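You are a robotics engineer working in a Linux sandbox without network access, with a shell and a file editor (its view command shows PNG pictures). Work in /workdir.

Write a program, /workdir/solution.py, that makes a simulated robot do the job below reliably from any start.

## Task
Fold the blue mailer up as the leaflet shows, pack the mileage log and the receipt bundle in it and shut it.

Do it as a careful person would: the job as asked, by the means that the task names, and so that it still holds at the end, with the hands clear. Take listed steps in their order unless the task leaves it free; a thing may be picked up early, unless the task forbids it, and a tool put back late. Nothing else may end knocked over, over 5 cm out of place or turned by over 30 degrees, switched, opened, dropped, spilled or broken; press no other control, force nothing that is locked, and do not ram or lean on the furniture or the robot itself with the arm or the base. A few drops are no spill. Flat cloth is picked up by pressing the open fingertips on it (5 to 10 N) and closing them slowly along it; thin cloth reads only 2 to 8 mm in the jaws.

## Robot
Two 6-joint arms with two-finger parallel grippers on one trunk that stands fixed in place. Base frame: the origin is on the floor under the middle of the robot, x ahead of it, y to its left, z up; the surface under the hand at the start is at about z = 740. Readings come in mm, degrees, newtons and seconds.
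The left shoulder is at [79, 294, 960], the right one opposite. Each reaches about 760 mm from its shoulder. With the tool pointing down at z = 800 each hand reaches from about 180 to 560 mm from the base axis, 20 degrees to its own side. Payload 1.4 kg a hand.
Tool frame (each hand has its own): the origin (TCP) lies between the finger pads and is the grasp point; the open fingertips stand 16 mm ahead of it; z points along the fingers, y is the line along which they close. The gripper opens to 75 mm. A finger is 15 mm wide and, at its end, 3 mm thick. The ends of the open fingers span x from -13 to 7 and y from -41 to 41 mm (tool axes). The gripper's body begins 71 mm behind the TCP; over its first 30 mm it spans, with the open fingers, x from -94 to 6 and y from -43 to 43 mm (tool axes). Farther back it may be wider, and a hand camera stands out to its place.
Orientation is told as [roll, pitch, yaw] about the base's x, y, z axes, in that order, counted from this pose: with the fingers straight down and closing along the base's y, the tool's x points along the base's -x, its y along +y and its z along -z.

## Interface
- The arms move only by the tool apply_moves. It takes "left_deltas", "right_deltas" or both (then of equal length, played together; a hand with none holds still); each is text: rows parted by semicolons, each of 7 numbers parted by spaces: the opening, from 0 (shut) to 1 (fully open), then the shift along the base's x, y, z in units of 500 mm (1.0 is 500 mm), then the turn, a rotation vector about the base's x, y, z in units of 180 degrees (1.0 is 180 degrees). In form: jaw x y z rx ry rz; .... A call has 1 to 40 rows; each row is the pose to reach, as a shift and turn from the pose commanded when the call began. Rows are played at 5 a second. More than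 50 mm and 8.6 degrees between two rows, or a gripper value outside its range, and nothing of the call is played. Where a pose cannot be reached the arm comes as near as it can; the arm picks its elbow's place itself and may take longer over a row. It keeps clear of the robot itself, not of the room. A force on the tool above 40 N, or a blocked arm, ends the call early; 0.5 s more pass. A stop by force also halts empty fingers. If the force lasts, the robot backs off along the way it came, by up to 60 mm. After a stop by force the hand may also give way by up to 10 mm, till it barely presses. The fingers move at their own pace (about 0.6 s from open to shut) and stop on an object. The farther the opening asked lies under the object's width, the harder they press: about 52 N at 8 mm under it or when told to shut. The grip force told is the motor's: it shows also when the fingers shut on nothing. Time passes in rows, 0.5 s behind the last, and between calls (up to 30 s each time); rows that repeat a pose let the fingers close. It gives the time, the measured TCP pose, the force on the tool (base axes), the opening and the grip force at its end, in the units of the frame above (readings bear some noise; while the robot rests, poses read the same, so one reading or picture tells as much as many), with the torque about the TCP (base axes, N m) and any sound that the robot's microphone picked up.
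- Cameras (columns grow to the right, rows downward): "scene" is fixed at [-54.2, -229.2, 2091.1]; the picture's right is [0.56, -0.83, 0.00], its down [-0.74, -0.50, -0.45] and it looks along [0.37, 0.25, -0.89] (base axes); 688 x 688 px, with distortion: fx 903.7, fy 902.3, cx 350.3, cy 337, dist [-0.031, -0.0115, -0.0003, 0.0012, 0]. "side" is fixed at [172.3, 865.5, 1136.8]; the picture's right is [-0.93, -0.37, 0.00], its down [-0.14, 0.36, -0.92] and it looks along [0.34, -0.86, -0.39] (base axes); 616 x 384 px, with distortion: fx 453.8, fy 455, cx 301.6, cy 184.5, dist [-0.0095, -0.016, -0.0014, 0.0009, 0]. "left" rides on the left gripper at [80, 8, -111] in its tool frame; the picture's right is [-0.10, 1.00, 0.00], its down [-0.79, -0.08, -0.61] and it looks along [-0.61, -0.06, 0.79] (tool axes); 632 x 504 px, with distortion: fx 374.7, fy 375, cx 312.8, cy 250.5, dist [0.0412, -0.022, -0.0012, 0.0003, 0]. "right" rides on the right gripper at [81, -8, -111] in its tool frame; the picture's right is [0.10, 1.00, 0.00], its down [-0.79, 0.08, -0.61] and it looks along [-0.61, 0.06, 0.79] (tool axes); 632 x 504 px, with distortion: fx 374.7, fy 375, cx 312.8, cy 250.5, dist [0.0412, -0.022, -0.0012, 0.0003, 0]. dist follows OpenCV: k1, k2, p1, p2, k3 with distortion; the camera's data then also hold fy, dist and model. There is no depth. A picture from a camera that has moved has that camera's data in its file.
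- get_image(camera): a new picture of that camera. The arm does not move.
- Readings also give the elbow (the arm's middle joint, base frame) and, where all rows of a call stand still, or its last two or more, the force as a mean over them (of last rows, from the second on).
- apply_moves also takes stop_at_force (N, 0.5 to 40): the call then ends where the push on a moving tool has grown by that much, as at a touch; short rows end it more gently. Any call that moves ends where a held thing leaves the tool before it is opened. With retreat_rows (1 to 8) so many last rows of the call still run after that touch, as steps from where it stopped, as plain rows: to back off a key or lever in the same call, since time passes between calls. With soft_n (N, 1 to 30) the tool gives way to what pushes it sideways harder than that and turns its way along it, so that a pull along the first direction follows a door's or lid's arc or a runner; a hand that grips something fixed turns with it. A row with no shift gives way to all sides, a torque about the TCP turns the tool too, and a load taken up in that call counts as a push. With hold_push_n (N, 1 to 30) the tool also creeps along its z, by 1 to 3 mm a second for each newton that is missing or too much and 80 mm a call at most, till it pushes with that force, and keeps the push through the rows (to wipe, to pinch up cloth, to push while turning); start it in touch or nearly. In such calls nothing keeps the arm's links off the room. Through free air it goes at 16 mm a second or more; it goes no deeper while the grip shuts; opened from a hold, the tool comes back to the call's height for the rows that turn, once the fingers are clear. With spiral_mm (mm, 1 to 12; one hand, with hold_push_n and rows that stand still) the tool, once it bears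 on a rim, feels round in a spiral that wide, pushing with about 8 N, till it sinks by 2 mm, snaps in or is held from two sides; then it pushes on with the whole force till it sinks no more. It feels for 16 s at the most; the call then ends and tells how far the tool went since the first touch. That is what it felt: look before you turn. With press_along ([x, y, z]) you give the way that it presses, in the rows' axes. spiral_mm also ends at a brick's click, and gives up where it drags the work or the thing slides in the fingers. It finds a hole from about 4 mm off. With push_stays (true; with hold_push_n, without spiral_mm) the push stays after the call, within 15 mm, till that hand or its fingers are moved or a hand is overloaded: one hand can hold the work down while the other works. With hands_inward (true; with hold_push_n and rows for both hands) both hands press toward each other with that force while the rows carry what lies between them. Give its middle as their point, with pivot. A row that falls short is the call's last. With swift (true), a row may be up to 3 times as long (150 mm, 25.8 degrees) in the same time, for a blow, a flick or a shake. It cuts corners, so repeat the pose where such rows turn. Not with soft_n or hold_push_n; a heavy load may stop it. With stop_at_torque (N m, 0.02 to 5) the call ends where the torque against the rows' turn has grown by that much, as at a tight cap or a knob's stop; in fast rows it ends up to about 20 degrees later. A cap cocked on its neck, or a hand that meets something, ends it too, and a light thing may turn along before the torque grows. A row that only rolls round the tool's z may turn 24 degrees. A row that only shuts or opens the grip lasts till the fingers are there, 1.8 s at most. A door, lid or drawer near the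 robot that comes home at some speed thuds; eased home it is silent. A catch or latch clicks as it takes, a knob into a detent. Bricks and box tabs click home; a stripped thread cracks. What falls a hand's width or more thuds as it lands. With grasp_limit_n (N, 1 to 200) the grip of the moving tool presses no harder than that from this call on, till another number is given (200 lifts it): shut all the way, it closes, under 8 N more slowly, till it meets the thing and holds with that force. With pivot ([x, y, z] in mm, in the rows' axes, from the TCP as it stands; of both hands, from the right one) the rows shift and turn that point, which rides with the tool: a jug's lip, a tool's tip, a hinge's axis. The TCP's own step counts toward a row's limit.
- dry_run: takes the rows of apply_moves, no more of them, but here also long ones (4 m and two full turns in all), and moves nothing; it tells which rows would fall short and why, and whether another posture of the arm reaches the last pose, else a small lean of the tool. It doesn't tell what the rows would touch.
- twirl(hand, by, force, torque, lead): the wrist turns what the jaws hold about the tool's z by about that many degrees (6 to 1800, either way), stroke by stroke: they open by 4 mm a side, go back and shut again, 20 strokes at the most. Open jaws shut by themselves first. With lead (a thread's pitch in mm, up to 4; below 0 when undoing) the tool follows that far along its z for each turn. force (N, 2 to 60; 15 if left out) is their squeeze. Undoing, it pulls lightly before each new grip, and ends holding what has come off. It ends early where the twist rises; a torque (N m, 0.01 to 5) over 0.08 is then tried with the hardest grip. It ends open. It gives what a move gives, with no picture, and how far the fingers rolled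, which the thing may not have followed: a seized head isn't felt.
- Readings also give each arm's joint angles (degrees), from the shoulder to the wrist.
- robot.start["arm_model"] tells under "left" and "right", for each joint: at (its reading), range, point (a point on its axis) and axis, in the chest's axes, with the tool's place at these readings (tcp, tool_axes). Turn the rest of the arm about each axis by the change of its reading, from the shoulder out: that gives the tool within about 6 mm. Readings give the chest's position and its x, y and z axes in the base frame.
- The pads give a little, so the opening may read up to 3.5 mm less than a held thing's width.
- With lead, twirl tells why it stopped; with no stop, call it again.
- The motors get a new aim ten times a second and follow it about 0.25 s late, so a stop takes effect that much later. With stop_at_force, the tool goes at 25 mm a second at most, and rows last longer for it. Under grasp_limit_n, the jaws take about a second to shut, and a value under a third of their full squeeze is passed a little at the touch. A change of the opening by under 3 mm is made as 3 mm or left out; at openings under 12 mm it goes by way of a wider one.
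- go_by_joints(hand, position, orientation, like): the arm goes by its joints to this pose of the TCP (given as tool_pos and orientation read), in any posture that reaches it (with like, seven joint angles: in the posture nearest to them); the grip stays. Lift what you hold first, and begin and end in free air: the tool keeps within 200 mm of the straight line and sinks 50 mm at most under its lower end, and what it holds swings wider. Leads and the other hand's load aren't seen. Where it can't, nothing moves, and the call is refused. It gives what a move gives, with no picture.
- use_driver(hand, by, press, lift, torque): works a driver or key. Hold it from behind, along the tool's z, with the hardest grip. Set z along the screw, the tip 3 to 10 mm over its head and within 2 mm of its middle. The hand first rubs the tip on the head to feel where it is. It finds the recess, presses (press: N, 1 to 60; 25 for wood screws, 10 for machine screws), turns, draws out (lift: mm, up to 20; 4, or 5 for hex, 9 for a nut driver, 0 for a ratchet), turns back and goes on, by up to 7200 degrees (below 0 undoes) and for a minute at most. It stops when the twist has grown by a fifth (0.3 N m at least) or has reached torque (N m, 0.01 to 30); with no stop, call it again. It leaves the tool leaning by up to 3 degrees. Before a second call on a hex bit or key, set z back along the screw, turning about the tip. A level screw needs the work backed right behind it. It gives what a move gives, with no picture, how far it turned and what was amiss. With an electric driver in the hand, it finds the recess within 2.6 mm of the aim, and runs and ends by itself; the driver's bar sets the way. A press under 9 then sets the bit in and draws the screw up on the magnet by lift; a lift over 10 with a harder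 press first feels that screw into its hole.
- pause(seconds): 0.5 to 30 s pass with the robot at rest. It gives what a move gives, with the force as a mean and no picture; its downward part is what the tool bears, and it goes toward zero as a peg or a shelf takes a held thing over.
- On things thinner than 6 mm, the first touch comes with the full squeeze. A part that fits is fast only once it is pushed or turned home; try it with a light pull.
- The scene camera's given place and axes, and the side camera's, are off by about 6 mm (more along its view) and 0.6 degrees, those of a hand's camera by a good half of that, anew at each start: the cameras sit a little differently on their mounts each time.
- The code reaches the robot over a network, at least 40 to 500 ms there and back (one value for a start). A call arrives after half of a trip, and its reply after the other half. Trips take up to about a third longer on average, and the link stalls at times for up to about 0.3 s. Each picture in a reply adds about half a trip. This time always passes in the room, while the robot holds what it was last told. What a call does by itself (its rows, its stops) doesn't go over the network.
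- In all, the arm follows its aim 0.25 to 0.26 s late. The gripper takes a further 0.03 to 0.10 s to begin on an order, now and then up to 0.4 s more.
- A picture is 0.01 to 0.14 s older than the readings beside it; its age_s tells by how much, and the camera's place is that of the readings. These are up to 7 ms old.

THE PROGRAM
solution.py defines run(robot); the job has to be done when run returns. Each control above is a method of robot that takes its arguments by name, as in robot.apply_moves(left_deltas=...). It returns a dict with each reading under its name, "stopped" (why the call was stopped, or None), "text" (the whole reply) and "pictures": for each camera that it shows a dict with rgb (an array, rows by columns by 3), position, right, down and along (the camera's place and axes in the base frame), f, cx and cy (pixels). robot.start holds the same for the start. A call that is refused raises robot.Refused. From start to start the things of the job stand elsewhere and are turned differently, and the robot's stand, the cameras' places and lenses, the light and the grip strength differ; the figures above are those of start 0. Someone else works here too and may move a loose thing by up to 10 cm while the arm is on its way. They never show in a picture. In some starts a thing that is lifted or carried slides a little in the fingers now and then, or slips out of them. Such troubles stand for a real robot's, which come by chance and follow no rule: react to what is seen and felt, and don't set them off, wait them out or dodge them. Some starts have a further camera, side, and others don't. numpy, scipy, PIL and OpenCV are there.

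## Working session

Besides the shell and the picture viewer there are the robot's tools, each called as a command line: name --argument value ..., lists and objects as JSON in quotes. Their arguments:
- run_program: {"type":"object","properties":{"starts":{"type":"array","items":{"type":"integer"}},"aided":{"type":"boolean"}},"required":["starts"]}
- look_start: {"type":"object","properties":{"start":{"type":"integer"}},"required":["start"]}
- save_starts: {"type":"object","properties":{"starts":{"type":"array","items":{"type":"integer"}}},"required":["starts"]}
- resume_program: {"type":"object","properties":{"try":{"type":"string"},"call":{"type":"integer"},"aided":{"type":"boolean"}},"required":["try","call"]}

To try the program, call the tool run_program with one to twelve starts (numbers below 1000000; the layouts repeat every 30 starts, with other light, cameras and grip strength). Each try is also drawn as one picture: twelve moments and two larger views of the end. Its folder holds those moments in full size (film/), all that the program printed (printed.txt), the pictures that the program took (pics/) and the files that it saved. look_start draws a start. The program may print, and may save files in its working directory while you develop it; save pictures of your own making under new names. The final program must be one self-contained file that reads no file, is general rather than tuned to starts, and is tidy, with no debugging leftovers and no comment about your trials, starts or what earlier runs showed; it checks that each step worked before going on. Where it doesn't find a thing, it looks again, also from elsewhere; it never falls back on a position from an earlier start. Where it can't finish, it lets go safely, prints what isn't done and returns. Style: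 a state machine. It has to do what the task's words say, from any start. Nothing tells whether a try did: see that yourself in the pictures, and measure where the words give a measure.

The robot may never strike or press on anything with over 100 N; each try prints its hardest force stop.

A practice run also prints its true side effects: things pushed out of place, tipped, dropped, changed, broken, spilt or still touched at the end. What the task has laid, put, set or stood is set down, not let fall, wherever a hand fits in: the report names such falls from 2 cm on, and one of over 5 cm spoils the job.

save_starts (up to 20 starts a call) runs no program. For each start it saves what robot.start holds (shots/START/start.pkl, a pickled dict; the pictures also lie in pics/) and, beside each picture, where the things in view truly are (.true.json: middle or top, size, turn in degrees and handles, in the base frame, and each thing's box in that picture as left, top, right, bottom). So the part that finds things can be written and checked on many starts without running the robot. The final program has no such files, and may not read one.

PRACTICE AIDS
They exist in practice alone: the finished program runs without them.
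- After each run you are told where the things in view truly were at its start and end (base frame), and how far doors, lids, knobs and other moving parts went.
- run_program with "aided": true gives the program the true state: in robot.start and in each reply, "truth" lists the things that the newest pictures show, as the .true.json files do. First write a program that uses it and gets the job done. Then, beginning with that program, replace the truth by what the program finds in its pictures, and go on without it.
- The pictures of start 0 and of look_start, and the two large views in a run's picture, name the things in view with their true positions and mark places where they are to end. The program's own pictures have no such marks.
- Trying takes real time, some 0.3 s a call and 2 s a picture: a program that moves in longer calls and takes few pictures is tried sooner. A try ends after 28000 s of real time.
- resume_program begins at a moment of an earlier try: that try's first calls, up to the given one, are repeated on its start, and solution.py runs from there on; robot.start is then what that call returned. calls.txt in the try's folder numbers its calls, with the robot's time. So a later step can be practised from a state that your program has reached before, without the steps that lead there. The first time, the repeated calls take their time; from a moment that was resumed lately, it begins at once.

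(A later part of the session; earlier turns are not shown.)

```bash
cd /workdir; cat src/d_rig.py src/f_machine.py; cat dev/dv.py
```

```text
# ---------------------------------------------------------------- the robot

FULL_WIDTH = 75.0
# pose: where the tool truly is to be; width: the opening in mm; loads: pairs of a force that it exerts and where.
Way = namedtuple('Way', 'pose width loads', defaults=(None, ()))
# What the motors are told.
Order = namedtuple('Order', 'pose width joints')


def rows_between(a, b, step, turn):
    count = max(1, math.ceil(max(np.max(np.divide(apart(a[hand].pose, b[hand].pose), [step, turn])) for hand in a) - 1e-6))
    return [{hand: Order(between(a[hand].pose, b[hand].pose, s), *(u + s * (v - u) for u, v in zip(a[hand][1:], b[hand][1:])))
             for hand in a} for s in np.arange(1, count + 1) / count]


def row_text(start, order):
    shift, turn = order.pose[:3, 3] - start.pose[:3, 3], rotvec(order.pose[:3, :3] @ start.pose[:3, :3].T)
    return ' '.join(f'{v:.6f}' for v in (np.clip(order.width / FULL_WIDTH, 0, 1), *shift / 500, *turn / 180))


def aim(place, z, x=None, y=None, at=TIP):
    """Tool pose with its point `at` on a place, pointing along z, its x or y as near as can be to the one given."""
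    z = unit(z)
    y = unit(np.cross(z, x if y is None else np.cross(y, z)))
    R = np.array([np.cross(y, z), y, z]).T
    return frame(R, np.asarray(place, float) - R @ at)


def lean(tilt, toward, camera):
    """A hand with the fingers down and its camera toward one heading, then tilted toward another."""
    upright = aim([0, 0, 0], -EZ, x=[cos(camera), sin(camera), 0])[:3, :3]
    return rot(tilt * np.array([-sin(toward), cos(toward), 0])) @ upright


def pad(finger, width):
    """The end of one finger's pad in the tool's frame."""
    return TIP + [0, finger * width / 2, 0]


def shifted(way, by):
    return way._replace(pose=frame(p=by) @ way.pose, loads=())


def raised(way, height):
    return shifted(way, height * EZ)


def drawn_back(way, length):
    return shifted(way, -length * way.pose[:3, 2])


def pressing(way, force):
    return way._replace(loads=[(np.asarray(force, float), TIP)])


def thrusting(way, force):
    return pressing(way, force * way.pose[:3, 2])


def grid(*ranges, step=20):
    axes = [np.linspace(a, b, 1 + math.ceil((b - a) / step)) for a, b in ranges]
    return np.stack(np.meshgrid(*axes), -1).reshape(-1, len(ranges))


TRUNK = np.vstack([grid((160, 160), (-440, 440), (790, 850)), grid((60, 160), (-440, 440), (850, 850))])


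@functools.cache
def hand_planes(width):
    return [np.unique(ConvexHull(hull).equations.round(4), axis=0) for hull in hand_hulls(width)]


@functools.cache
def hand_points(width):
    return np.vstack([a + (b - a) * s for hull in hand_hulls(width) for a in hull for b in hull
                      for s in (0, 0.25, 0.5)]).round()[::2]


@functools.cache
def finger_points(width):
    return np.vstack([np.linspace(a, b, 50) for hull in hand_hulls(width)[:2] for a, b in itertools.combinations(hull, 2)])


def hand_gap(pose, width, points):
    """How far a hand stays from a cloud of points."""
    local = put(inv(pose), points)
    local = local[np.abs(local - [0, 0, -90]).max(1) < 190]
    return min((local @ planes[:, :3].T + planes[:, 3]).max(1).min(initial=90) for planes in hand_planes(round(width)))


class Rig:
    """Moves the hands to true poses and keeps the belief up to date."""

    def __init__(self, robot):
        self.robot, self.reading = robot, robot.start
        chest = np.array(robot.start['chest position'], float).round()
        self.arms = {hand: Arm(robot.start['arm_model'][hand], chest) for hand in HANDS}
        self.belief = Belief(self.arms)
        self.holder, self.held, self.room, self.clicks = None, None, np.zeros((0, 3)), 0
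        self.told = {hand: Order(self.read_pose(hand), FULL_WIDTH, self.joints(hand)) for hand in HANDS}
        self.goal = {hand: Way(self.tool(hand), FULL_WIDTH) for hand in HANDS}
        self.astray = set(HANDS)  # hands whose commanded pose is only roughly known

    def listen(self, reply):
        self.clicks += sum(line.count('click') for line in reply['text'].splitlines() if line.startswith('heard'))
        return reply

    def read_pose(self, hand):
        return frame(from_rpy(self.reading[hand + '_orientation']), self.reading[hand + '_tool_pos'])

    def joints(self, hand):
        return self.arms[hand].solve(self.read_pose(hand), np.array(self.reading[hand + '_joint angles'])[JOINTS])[0]

    def width(self, hand):
        return self.reading[hand + '_width']

    def tool(self, hand):
        return self.belief.tool(hand, self.joints(hand))

    def order_for(self, hand, way, last):
        """What to command so that the soft arm comes to lie as the way asks."""
        q, error = self.belief.joints_for(hand, way.pose, last.joints)
        if error > 2 or self.arms[hand].spare(q) < 1:
            raise Trouble(f'the {hand} hand cannot reach {way.pose[:3, 3].round()}')
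        q = q + sum(self.arms[hand].give(q, force, at) for force, at in way.loads)
        return Order(self.arms[hand].forward(q), last.width if way.width is None else way.width, q)

    def move(self, step=12, turn=5, hold=0, **paths):
        """Takes one hand or both through lists of ways, by at most `step` mm and `turn` degrees a row."""
        orders = [{hand: self.told[hand] for hand in paths}]
        for i in range(max(map(len, paths.values()))):
            orders.append({hand: self.order_for(hand, ways[min(i, len(ways) - 1)], orders[-1][hand])
                           for hand, ways in paths.items()})
        for hand, ways in paths.items():
            self.goal[hand] = ways[-1]._replace(width=orders[-1][hand].width)
        rows = [row for a, b in zip(orders, orders[1:]) for row in rows_between(a, b, step, turn)] + orders[-1:] * hold
        hitches = 0
        while rows:
            played, why = self.play(rows[:40])
            rows = rows[played:]
            if why:
                hitches += 1
                if hitches > 3 or not self.harmless(why, paths):
                    self.goal.update({hand: Way(self.tool(hand), self.told[hand].width) for hand in paths})
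                    raise Trouble(f'a move was cut short: {why}')
                for hand in set(HANDS) - set(paths):
                    if self.goal[hand].loads:
                        self.move(**{hand: [self.goal[hand]]})
                rows = rows_between({hand: self.told[hand] for hand in paths}, rows[0], 12, 5) + rows[1:]

    def harmless(self, why, moving):
        """Whether to go on after a stop: card slid out of fingers that only push it, or the resting hand felt a jolt."""
        hand = re.search(r'\((\w+) hand\)', why)
        return hand and (hand[1] != self.holder if 'left the tool' in why else hand[1] not in moving)

    def play(self, rows):
        """One call. Returns how many rows are done and why it stopped, if it did."""
        rest = {hand: self.measured(hand) for hand in HANDS}
        self.reading = self.listen(self.robot.apply_moves(**{
            hand + '_deltas': ';'.join(row_text(self.told[hand], row[hand]) for row in rows) for hand in rows[0]}))
        self.told.update(rows[-1])
        if self.holder:
            self.belief.put_root(self.tool(self.holder) @ self.held)
        why, done = self.reading['stopped'], len(rows)
        if why:
            # A stop sets the aim of both hands to where they are.
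            row = re.search(r'row (\d+)', why)
            done = min(done, int(row[1]) if row else 1) - 1
            self.told.update({hand: self.measured(hand)._replace(width=rows[done][hand].width) if hand in rows[0]
                              else rest[hand] for hand in HANDS})
            self.astray = set(HANDS)
        elif 'out of reach' in self.reading['text']:
            self.astray |= set(rows[0])
            why = 'out of reach'
        return done, why

    def measured(self, hand):
        return Order(self.read_pose(hand), self.told[hand].width, self.joints(hand))

    def reaches(self, hand, way, spare=3):
        q, error = self.belief.joints_for(hand, way.pose, self.told[hand].joints)
        return error < 0.5 and self.arms[hand].spare(q) > spare and hand_gap(self.arms[hand].forward(q), way.width or 0, TRUNK) > 25

    def arm_points(self, hand, q):
        """Points along the forearm and the wrist."""
        joints = self.arms[hand].chain(q + self.belief.x[Belief.OFFSETS[hand]])[1]
        return np.vstack([np.linspace(joints[2], joints[3], 7), joints[4:]])

    def arm_hulls(self, hand):
        joints = self.arms[hand].chain(self.joints(hand) + self.belief.x[Belief.OFFSETS[hand]])[1]
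        ball = unit([v for v in itertools.product((-1, 0, 1), repeat=3) if any(v)])
        return [np.vstack([a + 45 * ball, b + 45 * ball]) for a, b in zip(joints, joints[1:])]

    def route_gap(self, hand, route, width, things):
        """The least room that hand and arm have on the way, leaving out where it begins and ends."""
        other = OTHER[hand]
        beside = put(self.tool(other), hand_points(round(self.told[other].width)))
        other_arm, gaps = self.arm_points(other, self.told[other].joints), []
        for q in route:
            pose, arm = self.belief.tool(hand, q), self.arm_points(hand, q)
            gaps.append(min(hand_gap(pose, width, things), hand_gap(self.arms[hand].forward(q), width, TRUNK) - 16,
                            hand_gap(pose, width, beside) - 14, hand_gap(pose, width, other_arm) - 55,
                            put(pose, hand_points(round(width)))[:, 2].min() - TABLE,
                            cdist(arm, things).min() - 45, cdist(arm, beside).min() - 55, cdist(arm, other_arm).min() - 100))
        return np.min(np.array(gaps) - np.minimum(0, np.minimum(gaps[0], gaps[-1]) - 16))

    def card(self):
        return put(self.belief.mailer(), card_points(self.belief.angles()))

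    def route(self, hand, way):
        """Ways through the air that take an empty hand there, round whatever is in between."""
        here = self.goal[hand]._replace(loads=())
        way = way._replace(width=here.width if way.width is None else way.width, loads=())
        things = np.vstack([self.card(), self.room])
        outward = [0, SIDE[hand], 0.6]
        detours = [lambda w: w, lambda w: drawn_back(w, 70), lambda w: raised(w, 90),
                   lambda w: shifted(drawn_back(w, 40), np.multiply(outward, 100)), lambda w: raised(drawn_back(w, 70), 130)]
        pairs = sorted(itertools.product(range(len(detours)), repeat=2), key=sum)
        best = (-np.inf, None)
        for stops in ([[detours[a](here), detours[b](way)] for a, b in pairs]
                      + [[detours[a](here), self.parked(hand), detours[b](way)] for a, b in pairs]):
            route = [self.told[hand].joints]
            try:
                for stop in stops + [way]:
                    q = self.order_for(hand, stop, Order(None, 0, route[-1])).joints
                    route += list(np.linspace(route[-1], q, 1 + math.ceil(np.abs(q - route[-1]).max() / 5 - 0.01))[1:])
            except Trouble:
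                continue
            gap = self.route_gap(hand, route, max(here.width, way.width), things)
            if gap > best[0]:
                best = (gap, route)
            if gap > 14:
                break
        return [Way(self.belief.tool(hand, q), way.width) for q in best[1][1:]] + [way] if best[0] > 0 else []

    def go(self, hand, way):
        route = self.route(hand, way)
        if not route:
            raise Trouble(f'the {hand} hand finds no clear way to {way.pose[:3, 3].round()}')
        self.move(step=40, turn=8, **{hand: route})

    def go_any(self, hand, ways):
        """Goes to the first of the ways that can be reached."""
        for way in ways:
            if self.reaches(hand, way) and self.route(hand, way):
                return self.go(hand, way)
        raise Trouble(f'the {hand} hand finds no clear way to {ways[0].pose[:3, 3].round()}')

    def parked(self, hand):
        return Way(frame(lean(0, 0, 180 + SIDE[hand] * 30), [270, SIDE[hand] * 430, 950]))

    def park(self, *hands):
        for hand in hands:
            self.go(hand, self.parked(hand))
            if hand in self.astray:
                pose, _, q = self.told[hand]
                self.reading = self.robot.go_by_joints(hand=hand, position=pose[:3, 3].tolist(), orientation=to_rpy(pose),
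                                                       like=np.insert(q, 2, 0).tolist())
                self.astray.discard(hand)

    def at(self, place, R, width=None, point=TIP):
        """A way given in the mailer's frame."""
        return Way(self.belief.mailer() @ frame(R, np.asarray(place, float) - R @ point), width)

    def against(self, name, angle, spot, R, gap=0, angles=None):
        """The way in which shut fingers, turned as R in the mailer's frame, push a panel to an angle from outside.
        The spot is a point of the panel as it lies flat."""
        panel = unfolded({**self.belief.angles(), **(angles or {}), name: angle})[name]
        pose = frame(R, put(panel, [*spot, 0]) - R @ TIP)
        points = put(inv(panel) @ pose, finger_points(0))
        points = points[(panel_at(points) == NAMES.index(name)) & (points[:, 2] < 30)]
        first = points[points[:, 2].argmax()]
        pose = self.belief.mailer() @ frame(p=-panel[:3, 2] * (first[2] + gap)) @ pose
        lever = (first - PANELS[name].hinge) @ PANELS[name].out
        force = self.belief.mailer()[:3, :3] @ panel[:3, 2] * crease_moment(name, angle) / lever
        return Way(pose, 0, [] if gap else [(force, TIP)])

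    def carry(self, *poses, **pace):
        """Takes the held mailer through poses."""
        self.move(**pace, **{self.holder: [Way(pose @ inv(self.held)) for pose in poses]})

    def look(self, camera, reach=25):
        seen = self.belief.see_mailer(self.picture(camera), reach)
        self.carry_with(self.holder)
        return seen

    def carry_with(self, hand, panel=None):
        self.belief.hang_from(panel or self.belief.root)
        self.holder, self.held = hand, inv(self.tool(hand)) @ self.belief.root_pose() if hand else None

    def picture(self, camera):
        picture = Picture(camera, self.listen(self.robot.get_image(camera=camera))['pictures'][camera])
        if camera in HANDS:
            picture.mount = inv(self.read_pose(camera)) @ picture.pose
            picture.joints, picture.width = self.joints(camera), self.width(camera)
        back = inv(self.belief.camera(picture))
        for hand in HANDS:
            hulls = hand_hulls(self.width(hand))[:3 if hand == camera else None]
            picture.hide([put(back @ self.tool(hand), hull) for hull in hulls], 15 if camera in HANDS else 7)
        if camera == 'scene':
            picture.hide([put(back, hull) for hand in HANDS for hull in self.arm_hulls(hand)] + [put(back, TRUNK)], 3)
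        return picture



# ---------------------------------------------------------------- the state machine

class Job(Skills):
    STATES = ['begin', 'take', 'hand_over', 'back_wall', 'front_wall', 'left_ears', 'left_raise', 'left_roll', 'swap', 'right_ears',
              'right_raise', 'right_roll', 'pack_log', 'pack_bundle', 'right_wing', 'tuck', 'left_wing', 'shut']

    def begin(self):
        self.find_mailer()
        self.park(*HANDS)
        self.calibrate()

    def take(self):
        self.take_by_slot()
        self.lift_blank()

    def hand_over(self):
        self.pinch_base()
        self.leave_slot()

    def back_wall(self):
        self.fold_back_wall()

    def front_wall(self):
        self.fold_front_wall()
        self.set_down()

    def left_ears(self):
        self.fold_ear('left', 'back', 150)
        self.fold_ear('left', 'front', 148)
        self.park('left')

    def left_raise(self):
        self.raise_strip('left', flat(360, 60, 12, TABLE + 90) @ about(-48 * EY, EX * 20), flat(368, 160, 0))
        self.look('left')
        self.right_back_wall()

    def lock(self, hand):
        clicks = self.clicks
        self.roll_strip(hand)
        self.close_strip(hand)
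        self.seat_tab(hand)
        self.press_wall_top(hand)
        if self.clicks == clicks:
            raise Trouble(f'the {hand} wall does not lock')

    def left_roll(self):
        self.lock('left')

    def shift(self, place):
        self.move(hold=1, left=[self.goal['left']._replace(loads=())])
        self.carry_with('left', 'base')
        here = self.belief.mailer()
        self.move(left=[self.held_at(frame(p=8 * EZ) @ here), self.held_at(frame(p=8 * EZ) @ place), self.held_at(place)])

    def swap(self):
        self.hold_side('left')
        self.let_go('right', 24, 70)
        self.park('right')
        self.shift(flat(363, 254, -21))
        self.press_down()
        self.look('scene')

    def right_ears(self):
        self.fold_ear('right', 'back', 153)
        self.fold_ear('right', 'front', 148)
        self.park('right')

    def right_raise(self):
        self.raise_strip('right', flat(360, 190, -8, TABLE + 60) @ about(80 * EY, EX * -20), flat(365, 150, 0))
        self.look('right')

    def right_roll(self):
        self.lock('right')
        self.park('right')
        self.shift(flat(352, 120, 0))
        self.let_go('left', 30, 70)
        self.park('left')
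        self.look('scene')

    def pack(self, item, level):
        self.put_in(item, level, *self.pick(item, level))
        self.see_item('right', item, self.belief.mailer()[:2, 3], 40, top=TABLE + CARD + level + THICK)
        self.park('right')

    def pack_log(self):
        self.pack(ITEMS[0], 0)

    def pack_bundle(self):
        self.pack(ITEMS[1], THICK)

    def right_wing(self):
        self.pinch_lid()
        self.fold_wing('right')

    def tuck(self):
        self.fold_tuck()

    def left_wing(self):
        self.let_go('left', 30, 70)
        self.hold_front()
        self.fold_wing('left')
        self.let_go('right', 30, 70)

    def shut(self):
        self.enter_tuck()
        self.press_lid()
        self.look('right')
        self.park(*HANDS)
        self.look('scene')
from core import *
import pickle,os,time,glob
np.set_printoptions(precision=1,suppress=True,linewidth=200)
FAKE=False
def short(n): return ''.join(w[0] for w in n.split())
class Spy:
    """logs truth and odd texts"""
    def __init__(s,robot): s.calls=0; s.robot=robot; s.Refused=robot.Refused; s.start=robot.start; s.truth={}; s.fresh=[]; s.take(robot.start,True)
    def take(s,r,quiet=False):
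        if r.get('truth'):
            s.fresh=[t['name'].replace('blue mailer ','') for t in r['truth']]; s.truth.update(zip(s.fresh,r['truth']))
        if 'left_tool_pos' in r:
            s.r=r; extra=[l[:150] for l in r['text'].split('\n') if l and not l.startswith(('t:','left_','right_','chest','left joints','right joints'))]
            if extra and not quiet: print('   >>',r['t'],extra)
        elif 'heard' in str(r.get('text')): print('   >> (pic)',[l for l in r['text'].split('\n') if 'heard' in l])
        return r
    def __getattr__(s,n):
        f=getattr(s.robot,n)
        def call(**k):
            s.calls+=1; return s.take(f(**k))
        return call
    def angles(s):
        m=s.truth.get('blue mailer')
        if not m: return ''
        return f"box {m['centre']} {m['yaw']+90:.0f} tilt {m['tilt']} "+' '.join(f"{short(n)}={s.truth[n]['now']:.0f}" for n in CREASES if n in s.fresh and abs(s.truth[n]['now'])>.9)
class Dev(Job):
    def __init__(s,robot):
        s.n=0; s.spy=Spy(robot); super().__init__(s.spy)
    def dump(s,data,cam,tag,**more):
        s.n+=1
        pickle.dump(dict(data,cam=cam,tag=tag,read={k:v for k,v in s.reading.items() if k not in('pictures','truth','text')},truth=dict(s.spy.truth),fresh=s.spy.fresh,x=s.belief.x.copy(),cov=s.belief.cov.copy(),anchor=s.belief.anchor.copy(),root=s.belief.root,**more),open(f'snap_{s.n:03d}_{cam}.pkl','wb'))
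    def picture(s,camera,tag=''):
        pic=super().picture(camera)
        s.dump(dict(rgb=pic.rgb,position=pic.pose[:3,3],right=pic.pose[:3,0],down=pic.pose[:3,1],along=pic.pose[:3,2],f=pic.focal[0],fy=pic.focal[1],cx=pic.centre[0],cy=pic.centre[1],dist=pic.dist),camera,tag,hidden=np.packbits(pic.hidden),joints=pic.joints,mount=pic.mount,width=pic.width,own=True); return pic
    def look(s,camera,*a,**k):
        d,m=super().look(camera,*a,**k); B=s.belief.mailer()
        print(f"  look {s.n} {camera} {m.sum():.0f}/{d.sum():.0f} at {put(B,[0,0,1.5])} {heading(B[:3,0]):.0f} tilt {np.degrees(np.arccos(min(1,B[2,2]))):.0f}",' '.join(f'{short(n)}={a:.0f}' for n,a in s.belief.angles().items() if abs(a)>2),'| TRUE',s.spy.angles()); return d,m
    def snap(s,tag,*cams):
        for c in cams or('side',): s.dump(s.spy.get_image(camera=c)['pictures'][c],c,tag)
        print(f"[{tag}] t={s.reading['t']:.0f}",s.spy.angles())
    def peek(s,cam='side'): s.listen(s.spy.get_image(camera=cam))
    def say(s,tag,*hands,at=TIP):
        o=''; B=s.belief.mailer()
        for h in hands: o+=f" | {h[0].upper()} tip {put(inv(B)@s.tool(h),at)} F {B[:3,:3].T@np.array(s.reading.get(h+'_mean force',s.reading[h+'_ft_force']))} w {s.width(h)}"
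        print(f' {tag}',s.spy.angles(),o)
    def trust(s):
        for n in CREASES:
            if n in s.spy.truth: s.belief.expect(n,s.spy.truth[n]['now'],1)
    def save(s,tag):
        d={k:v for k,v in s.__dict__.items() if k not in('robot','spy') and not callable(v)}; d['reading']={k:v for k,v in s.reading.items() if k!='pictures'}
        pickle.dump((d,s.spy.calls,s.spy.truth),open(f'state_{tag}.pkl','wb')); print('CP',tag,'call',s.spy.calls,'t',s.reading['t'])
    @classmethod
    def load(cls,robot,run,tag):
        s=cls.__new__(cls); s.robot=s.spy=Spy(robot)
        d,s.spy.calls,s.spy.truth=pickle.load(open(glob.glob(f'/workdir/runs/{run}*/state_{tag}.pkl')[0],'rb')); s.__dict__.update(d); s.__dict__.setdefault('clicks',0)
        if 'told_joints' in d: s.told={h:Order(d['told'][h],d['told_width'][h],d['told_joints'][h]) for h in HANDS}; del s.told_joints, s.told_width; s.astray=set()
        return s
```

```bash
cd /workdir; sed -n 1,290p src/e_steps.py
```

```text
# ---------------------------------------------------------------- the job

SLOT_Y = 76.3
SETTING_TIME = 5  # seconds for which a crease is held, so that it keeps its fold
DEEP = -26.0  # how far onto the base the fingertips reach from the front wall's edge


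# How a hand leans at an ear at three fold angles, and where it pushes: how far up the wall and how far out.
EAR_PUSHES = {
    ('left', 'back'): ({-36: (52, 125, 230), 60: (56, 139, 205), 155: (64, 143, 195)}, (28, 33)),
    ('left', 'front'): ({0: (47, 103, 120), 60: (43, 107, 124), 155: (49, 85, 83)}, (-26, 31)),
    ('right', 'back'): ({-36: (67, -86, 1), 60: (46, -105, -53), 155: (44, -129, -85)}, (27, 32)),
    ('right', 'front'): ({0: (33, -70, -84), 60: (42, -87, -94), 155: (40, -89, -84)}, (-27, 32))}
HANDOVER = frame(rot(EZ * 55) @ rot(EY * 5), [345, 115, 950])
ALOFT = frame(rot(EZ * 86) @ rot(EY * -5) @ rot(EX * 62), [395, 25, 1155])


SURVEY = [Way(frame(lean(0, 0, 180), [x, y, 1000]), FULL_WIDTH) for x, y in ((300, -240), (440, -240), (370, -120), (370, -370))]
TUCK_Y = -12.0
ABOVE = np.array([-14.0, 0, 66])
# How the hands are turned in the lid's frame, and for each flap the point of its crease about which they work.
FROM_SIDE = {'left': aim([0, 0, 0], [-sin(38), -cos(38), 0], x=EX)[:3, :3],
             'right': aim([0, 0, 0], [-sin(22), cos(22), 0], x=-EX)[:3, :3]}
FROM_TOP = aim([0, 0, 0], [-cos(35), sin(35), 0], x=-EY)[:3, :3]
SHUTTING = aim([0, 0, 0], [-cos(25), -sin(25), 0], x=EY)[:3, :3]
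LID_FOLDS = {'tuck flap': (FROM_TOP, np.array([TUCK_X, TUCK_Y, CARD / 2]), 40),
             **{hand + ' lid wing': (FROM_SIDE[hand], np.array([145, s * WING_Y, CARD / 2]), 33) for hand, s in SIDE.items()}}


def front_wall_pose(angle):
    """Where the front wall is held while the base is turned up against it by this angle."""
    s = angle / 135
    return frame(rot(EZ * (44 + 22 * s)) @ rot(EY * (30 - 8 * s)) @ rot(EX * (33 + 16 * s)), [425, 40, 975])


def folded(name, angle):
    return unfolded({name: angle})[name]


class Skills(Rig):
    def find_mailer(self):
        self.move(step=40, turn=8, **{hand: [self.parked(hand)._replace(width=FULL_WIDTH)] for hand in HANDS})
        picture = self.picture('scene')
        pose, fit = find_blank(picture, self.belief.camera(picture), (100, 600), (-300, 500), np.arange(-60, 61, 3))
        self.belief.lay_mailer(10, 3, pose)
        self.belief.see_mailer(picture, 8)
        behind = grid((-40, 560), (0, 280))
        self.room = np.c_[self.card()[:, 0].max() + 10 + 0.65 * behind[:, 1], behind + [0, TABLE]]

    def calibrate(self):
        base = self.belief.mailer()
        over = flat(np.clip(base[0, 3], 300, 360), base[1, 3], heading(base[:3, 0]) / 2)
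        for hand, s in SIDE.items():
            for place, z, x in (((10, s * 20, 170), (0, -s * 0.15, -1), (-0.3, s, 0)),
                                ((30, s * 70, 110), (0.1, -s * 0.1, -1), (-1, s * 0.3, 0)),
                                ((-10, s * 30, 90), (0, -s * 0.5, -1), (0, s, 0))):
                self.go_any(hand, [Way(over @ aim(np.add(place, [0, s * 60 * k, 0]), np.add(z, [0.4 * k, -s * k, 0]), x=x))
                                   for k in (0, 0.2, 0.4, 0.6, 0.8)])
                picture = self.picture(hand)
                self.belief.see_fingertips(picture)
                self.belief.see_mailer(picture, 45)
            self.park(hand)

    def tip_on_mailer(self, hand, point=TIP):
        return put(inv(self.belief.mailer()) @ self.tool(hand), point)

    def take_by_slot(self):
        """Puts the left fingertips into a tab's slot and spreads them."""
        leans = [lean(tilt, 0, 180) for tilt in (10, 13, 16, 19, 22)]
        R = next((R for R in leans if hand_gap(self.at([0, SLOT_Y, -5], R).pose, 0, TRUNK) > 25), leans[-1])
        self.go('left', self.at([0, SLOT_Y, 28], R, 0))
        self.belief.lay_mailer(2, 1)
        self.look('left')

        def tap(y):
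            way = self.at([-1, y, CARD + 1.3], R, 0)
            self.move(step=6, hold=1, left=[raised(way, 7), way, pressing(way, -5 * EZ)])
            return self.tip_on_mailer('left')

        level = tap(68)[2]
        for y in (0, 2, -2, 4, -4, 1, -1, 3):
            if tap(77.3 + y)[2] < level - 1.6:
                break
        else:
            raise Trouble('the fingertips do not find the slot')
        self.move(hold=3, left=[self.goal['left']._replace(width=12)])
        self.carry_with('left')

    def lift_blank(self):
        """Draws the blank out from under the trunk with its far end raised, clear of the leaflet."""
        start, near = self.belief.mailer(), self.card()[:, 0].min()
        out = max(0, 188 - near)
        tilt = 9 + out / 9

        def tipped(angle, ahead, height):
            return frame(p=[ahead, 0, height]) @ about([near, 0, TABLE], -angle * EY) @ start

        self.carry(tipped(0, 0, 6), tipped(tilt / 2, out / 4, 16), tipped(tilt, out, 20), step=8)
        self.carry(tipped(tilt, out, 60), tipped(5, 205 - near, 150), HANDOVER, step=15, turn=4)

    def pinch_base(self):
        self.belief.loosen(Belief.PLACE, [2, 2, 2, 2, 2, 1])
        self.look('left')
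        R = aim([0, 0, 0], EX, x=-EY)[:3, :3]
        self.go('right', self.at([-125, 0, 1.5], R, 50))
        self.move(right=[self.at([-50, 0, 1.5], R, 24), self.at([DEEP, 0, 1.5], R, 24)], step=8, hold=1)
        self.move(right=[self.goal['right']._replace(width=0)], hold=4)
        self.carry_with('right')

    def leave_slot(self):
        """The fingertips are wedged in the slot: rocking pries them out."""
        way = self.goal['left']
        for angle in (16, 24, 32, 40):
            self.move(step=6, hold=1, left=[raised(way._replace(pose=way.pose @ about(TIP, EX * angle)), angle / 2.4)])
            if self.width('left') > 5:
                return self.move(left=[drawn_back(self.goal['left'], 30)])
        raise Trouble('the fingertips stay in the slot')

    def pinch_strip(self, hand):
        s = SIDE[hand]
        R = aim([0, 0, 0], -s * EY, x=-EX)[:3, :3]
        self.go(hand, self.at([-15, s * 230, CARD / 2], R, 50))
        self.move(step=10, hold=1, **{hand: [self.at([-15, s * 185, CARD / 2], R, 50),
                                             self.at([-15, s * 135, CARD / 2], R, 26)]})
        self.grip(hand, 0)

    def grip(self, hand, width):
        self.move(hold=3, **{hand: [self.goal[hand]._replace(width=width)]})

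    def pinch_front_wall(self):
        self.carry_with('left')
        self.grip('right', 16)
        R = aim([0, 0, 0], [cos(30), sin(30), 0], x=-EY)[:3, :3]
        self.move(step=8, hold=1, right=[self.at([-WALL_X - 16, -48, CARD / 2], R)])
        self.grip('right', 0)
        self.carry_with('right', 'front wall')

    def turn_front_wall(self, angles, strip):
        self.move(step=12, turn=5, right=[Way(front_wall_pose(a) @ inv(self.held)) for a in angles],
                  left=[Way(front_wall_pose(a) @ inv(folded('front wall', a)) @ strip) for a in angles])
        self.belief.expect('front wall', angles[-1], 4)

    def held_at(self, place, front=90):
        """The way of the hand that carries the mailer, with the base at a place."""
        return Way(place @ unfolded({'front wall': front})[self.belief.root] @ inv(self.held))

    def press_down(self):
        """The hand that has put the mailer on the table keeps it there."""
        way = self.goal[self.holder]
        if self.holder == 'left':
            self.grip('left', 16)
            self.grip('left', 0)
        self.move(hold=1, **{self.holder: [pressing(way, -8 * EZ)]})
        self.belief.expect('front wall', 89, 1.5)
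        self.belief.lay_mailer(4, 2)
        self.holder = None

    def ear_way(self, hand, wall, angle, gap=0):
        leans, (up, out) = EAR_PUSHES[hand, wall]
        spot = [up + math.copysign(WALL_X, up), SIDE[hand] * (EAR_Y + out)]
        return self.against(f'{hand} {wall} ear', angle, spot, lean(*blend(leans, angle)), gap)

    def fold_ear(self, hand, wall, most):
        name = f'{hand} {wall} ear'
        self.go(hand, drawn_back(self.ear_way(hand, wall, self.belief.angle(name), 10), 35))
        self.look(hand)
        start = self.belief.angle(name)
        self.move(step=8, **{hand: [self.ear_way(hand, wall, start, 10)]
                             + [self.ear_way(hand, wall, a) for a in np.linspace(start, most, 11)]})
        self.wait(SETTING_TIME)
        self.move(step=8, **{hand: [self.ear_way(hand, wall, 120), raised(self.ear_way(hand, wall, 85), 5),
                                    raised(self.ear_way(hand, wall, 85), 50)]})
        self.belief.expect(name, 92, 5)
        self.look(hand)

    def strip_way(self, hand, place, outer=0, y=133, width=0):
        s = SIDE[hand]
        grip = aim([-16, s * y, CARD / 2], [sin(20), -s * cos(20), 0], x=-EX)
        return Way(place @ folded(hand + ' outer wall', outer) @ grip, width)

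    def raise_strip(self, hand, up, place):
        """The other hand lifts the mailer to offer the strip, which is pinched and stood up as it is put back."""
        other = OTHER[hand]
        self.move(hold=1, **{other: [self.goal[other]._replace(loads=())]})
        self.carry_with(other, 'front wall' if hand == 'left' else 'base')
        start = self.belief.mailer()
        self.move(hold=1, **{other: [self.held_at(frame(p=15 * EZ) @ start, 80), self.held_at(frame(p=70 * EZ) @ start, 58),
                                     self.held_at(up, 45)]})
        if hand == 'left':
            self.belief.expect('front wall', 47, 8)
        self.belief.loosen(Belief.PLACE, [4, 4, 4, 2, 2, 2])
        self.look('scene')
        self.go(hand, self.strip_way(hand, self.belief.mailer(), y=225, width=50))
        self.look(hand)
        here = self.belief.mailer()
        self.move(step=10, hold=1, **{hand: [self.strip_way(hand, here, y=190, width=50), self.strip_way(hand, here, width=24)]})
        self.grip(hand, 0)
        stages = [(between(here, place, 0.3), 55, 25), (frame(p=30 * EZ) @ place, 70, 55), (place, 78, 75), (place, 90, 88)]
        self.move(step=10, **{other: [self.held_at(pose, front) for pose, front, _ in stages],
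                              hand: [self.strip_way(hand, pose, outer) for pose, _, outer in stages]})
        self.grip(hand, 30)
        self.move(step=15, **{hand: [drawn_back(self.goal[hand], 80)]})
        self.press_down()
        self.belief.expect(hand + ' outer wall', 40, 6)

    def right_back_wall(self):
        """Pushes the lid's left wing forward, so that the back wall stays nearly upright."""
        def way(angle, gap=0):
            return self.against('left lid wing', 0, [155, 98], lean(45, 95, 185), gap, {'back wall': angle})

        start = self.belief.angle('back wall')
        self.go('left', drawn_back(way(start, 12), 45))
        self.move(step=10, hold=1, left=[way(start, 12)] + [way(a) for a in np.linspace(start, 100, 4)])
        self.move(step=15, left=[drawn_back(self.goal['left'], 60)])
        self.belief.expect('back wall', 89, 3)

    def roll_way(self, hand, outer, curl, width=None):
        """One fingertip curls the inner wall over while the other keeps the outer wall up."""
        s, top = SIDE[hand], min(92, max(curl / 2, curl - 12))
        poses = unfolded({hand + ' outer wall': outer, hand + ' wall top': top, hand + ' inner wall': curl - top})
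        inner, wall = poses[hand + ' inner wall'], poses[hand + ' outer wall']
        upper = put(inner, [-16, s * (INNER_Y + 34), 0])
        lower = put(wall, [-16, s * (OUTER_Y + np.interp(curl, [110, 180], [42, 22])), 0])
        across = lower - upper
        slope = min(45, max(0, math.degrees(math.atan2(-across[2], s * across[1]))))
        width = norm(across) if width is None else width
        way = self.at(upper, lean(slope, s * 90, 180) @ rot(EY * -27), width, pad(-s, width))
        push = np.interp(curl, [0, 25, 90, 150], [1.2, 3.5, 3.5, 2]) * (inner[:3, 2] * [0, curl < 90, 1])
        return pressing(way, self.belief.mailer()[:3, :3] @ push)

    def astride(self, hand, height, width, tilt=27):
        """The fingers astride a side wall."""
        return self.at([-16 - 0.6 * (27 - tilt) + 0.3 * max(0, 25 - height), SIDE[hand] * EAR_Y, height], lean(tilt, 180, 180), width)

    def roll_strip(self, hand):
        s, turned = SIDE[hand], self.belief.mailer()[:3, :3]
        start = self.roll_way(hand, self.belief.angle(hand + ' outer wall'), 0, 30)
        self.go(hand, shifted(start, turned @ [0, s * 35, 25]))
        self.move(step=8, turn=4, hold=1, **{hand: [shifted(start, turned @ [0, s * 20, -10]), start,
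                                                    self.roll_way(hand, 65, 10, 30), self.roll_way(hand, 88, 25, 45)]
                                             + [self.roll_way(hand, 90, curl) for curl in (50, 75, 90, 105, 115)]})
        self.wait(SETTING_TIME)

    def close_strip(self, hand):
        self.move(step=8, turn=4, **{hand: [self.roll_way(hand, 90, curl) for curl in (135, 150)] + [self.astride(hand, 34, 24)]})

    def seat_tab(self, hand):
        """The jaws stroke down the wall, closer each time, till the tab drops into its slot."""
        clicks = self.clicks
        for width in (10.6, 10, 9.4, 10.3, 9.7, 9):
            self.move(**{hand: [self.goal[hand]._replace(width=15, loads=()), self.astride(hand, 36, 15)]})
            self.move(hold=2, **{hand: [self.astride(hand, 36, width)]})
            self.move(step=3, hold=1, **{hand: [thrusting(self.astride(hand, height, width), 8) for height in (33, 14)]})
            if self.clicks > clicks:
                break

    def press_wall_top(self, hand):
        s = SIDE[hand]
        self.grip(hand, 16)
        top = self.at([-24, s * 78, 58], lean(17, 180, 180 + s * 28), 0)
        self.move(**{hand: [self.astride(hand, 45, 26), self.astride(hand, 74, 26), raised(top, 16)]}, hold=2)
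        self.move(step=6, hold=2, **{hand: [top, thrusting(top, 16)]})
        self.move(**{hand: [top, raised(top, 16)]})
        for name in (' outer wall', ' wall top', ' inner wall', ' front ear', ' back ear'):
            self.belief.expect(hand + name, 90, 1)

    def hold_side(self, hand):
        self.move(hold=1, **{hand: [self.astride(hand, 76, 34, 19)]})
        self.move(hold=1, **{hand: [self.astride(hand, 25, 34, 19)]})
        self.grip(hand, 0)
        self.carry_with(hand, 'base')

    def round_back_crease(self, place, angle, gap=0):
        """One fingertip folds the back wall while the other comes to lie under the base, till the jaws squeeze both."""
        along, inward = fold_axes('back wall', angle)
        slope = np.interp(angle, [0, 110], [47, 12])
        upper = [WALL_X, 20, CARD / 2] + 44 * along - (CARD / 2 + gap) * inward
        width = (upper[2] + np.interp(angle, [0, 90, 125, 138], [25, 14, 10, 0])) / cos(slope)
        push = place[:3, :3] @ inward * np.interp(angle, [0, 15, 130, 145], [0, 6, 6, 3]) * (gap == 0)
        pose = place @ aim(upper, [-cos(slope), 0, sin(slope)], x=-EY, at=pad(1, width))
        return (Way(pose, width, [(push, pad(1, width))]),
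                self.goal['right']._replace(loads=[(-push, put(self.held, upper))]))

    def turn_back_wall(self, place, angles, gap=0):
        """Returns the place to aim at next, which makes up for how far the arms gave way."""
        left, right = zip(*[self.round_back_crease(place, angle, gap) for angle in angles])
        self.move(left=left, right=right, step=12, turn=6, hold=1)
        lag = put(self.belief.mailer() @ inv(place) @ left[-1].pose, TIP) - put(self.tool('left'), TIP)
```

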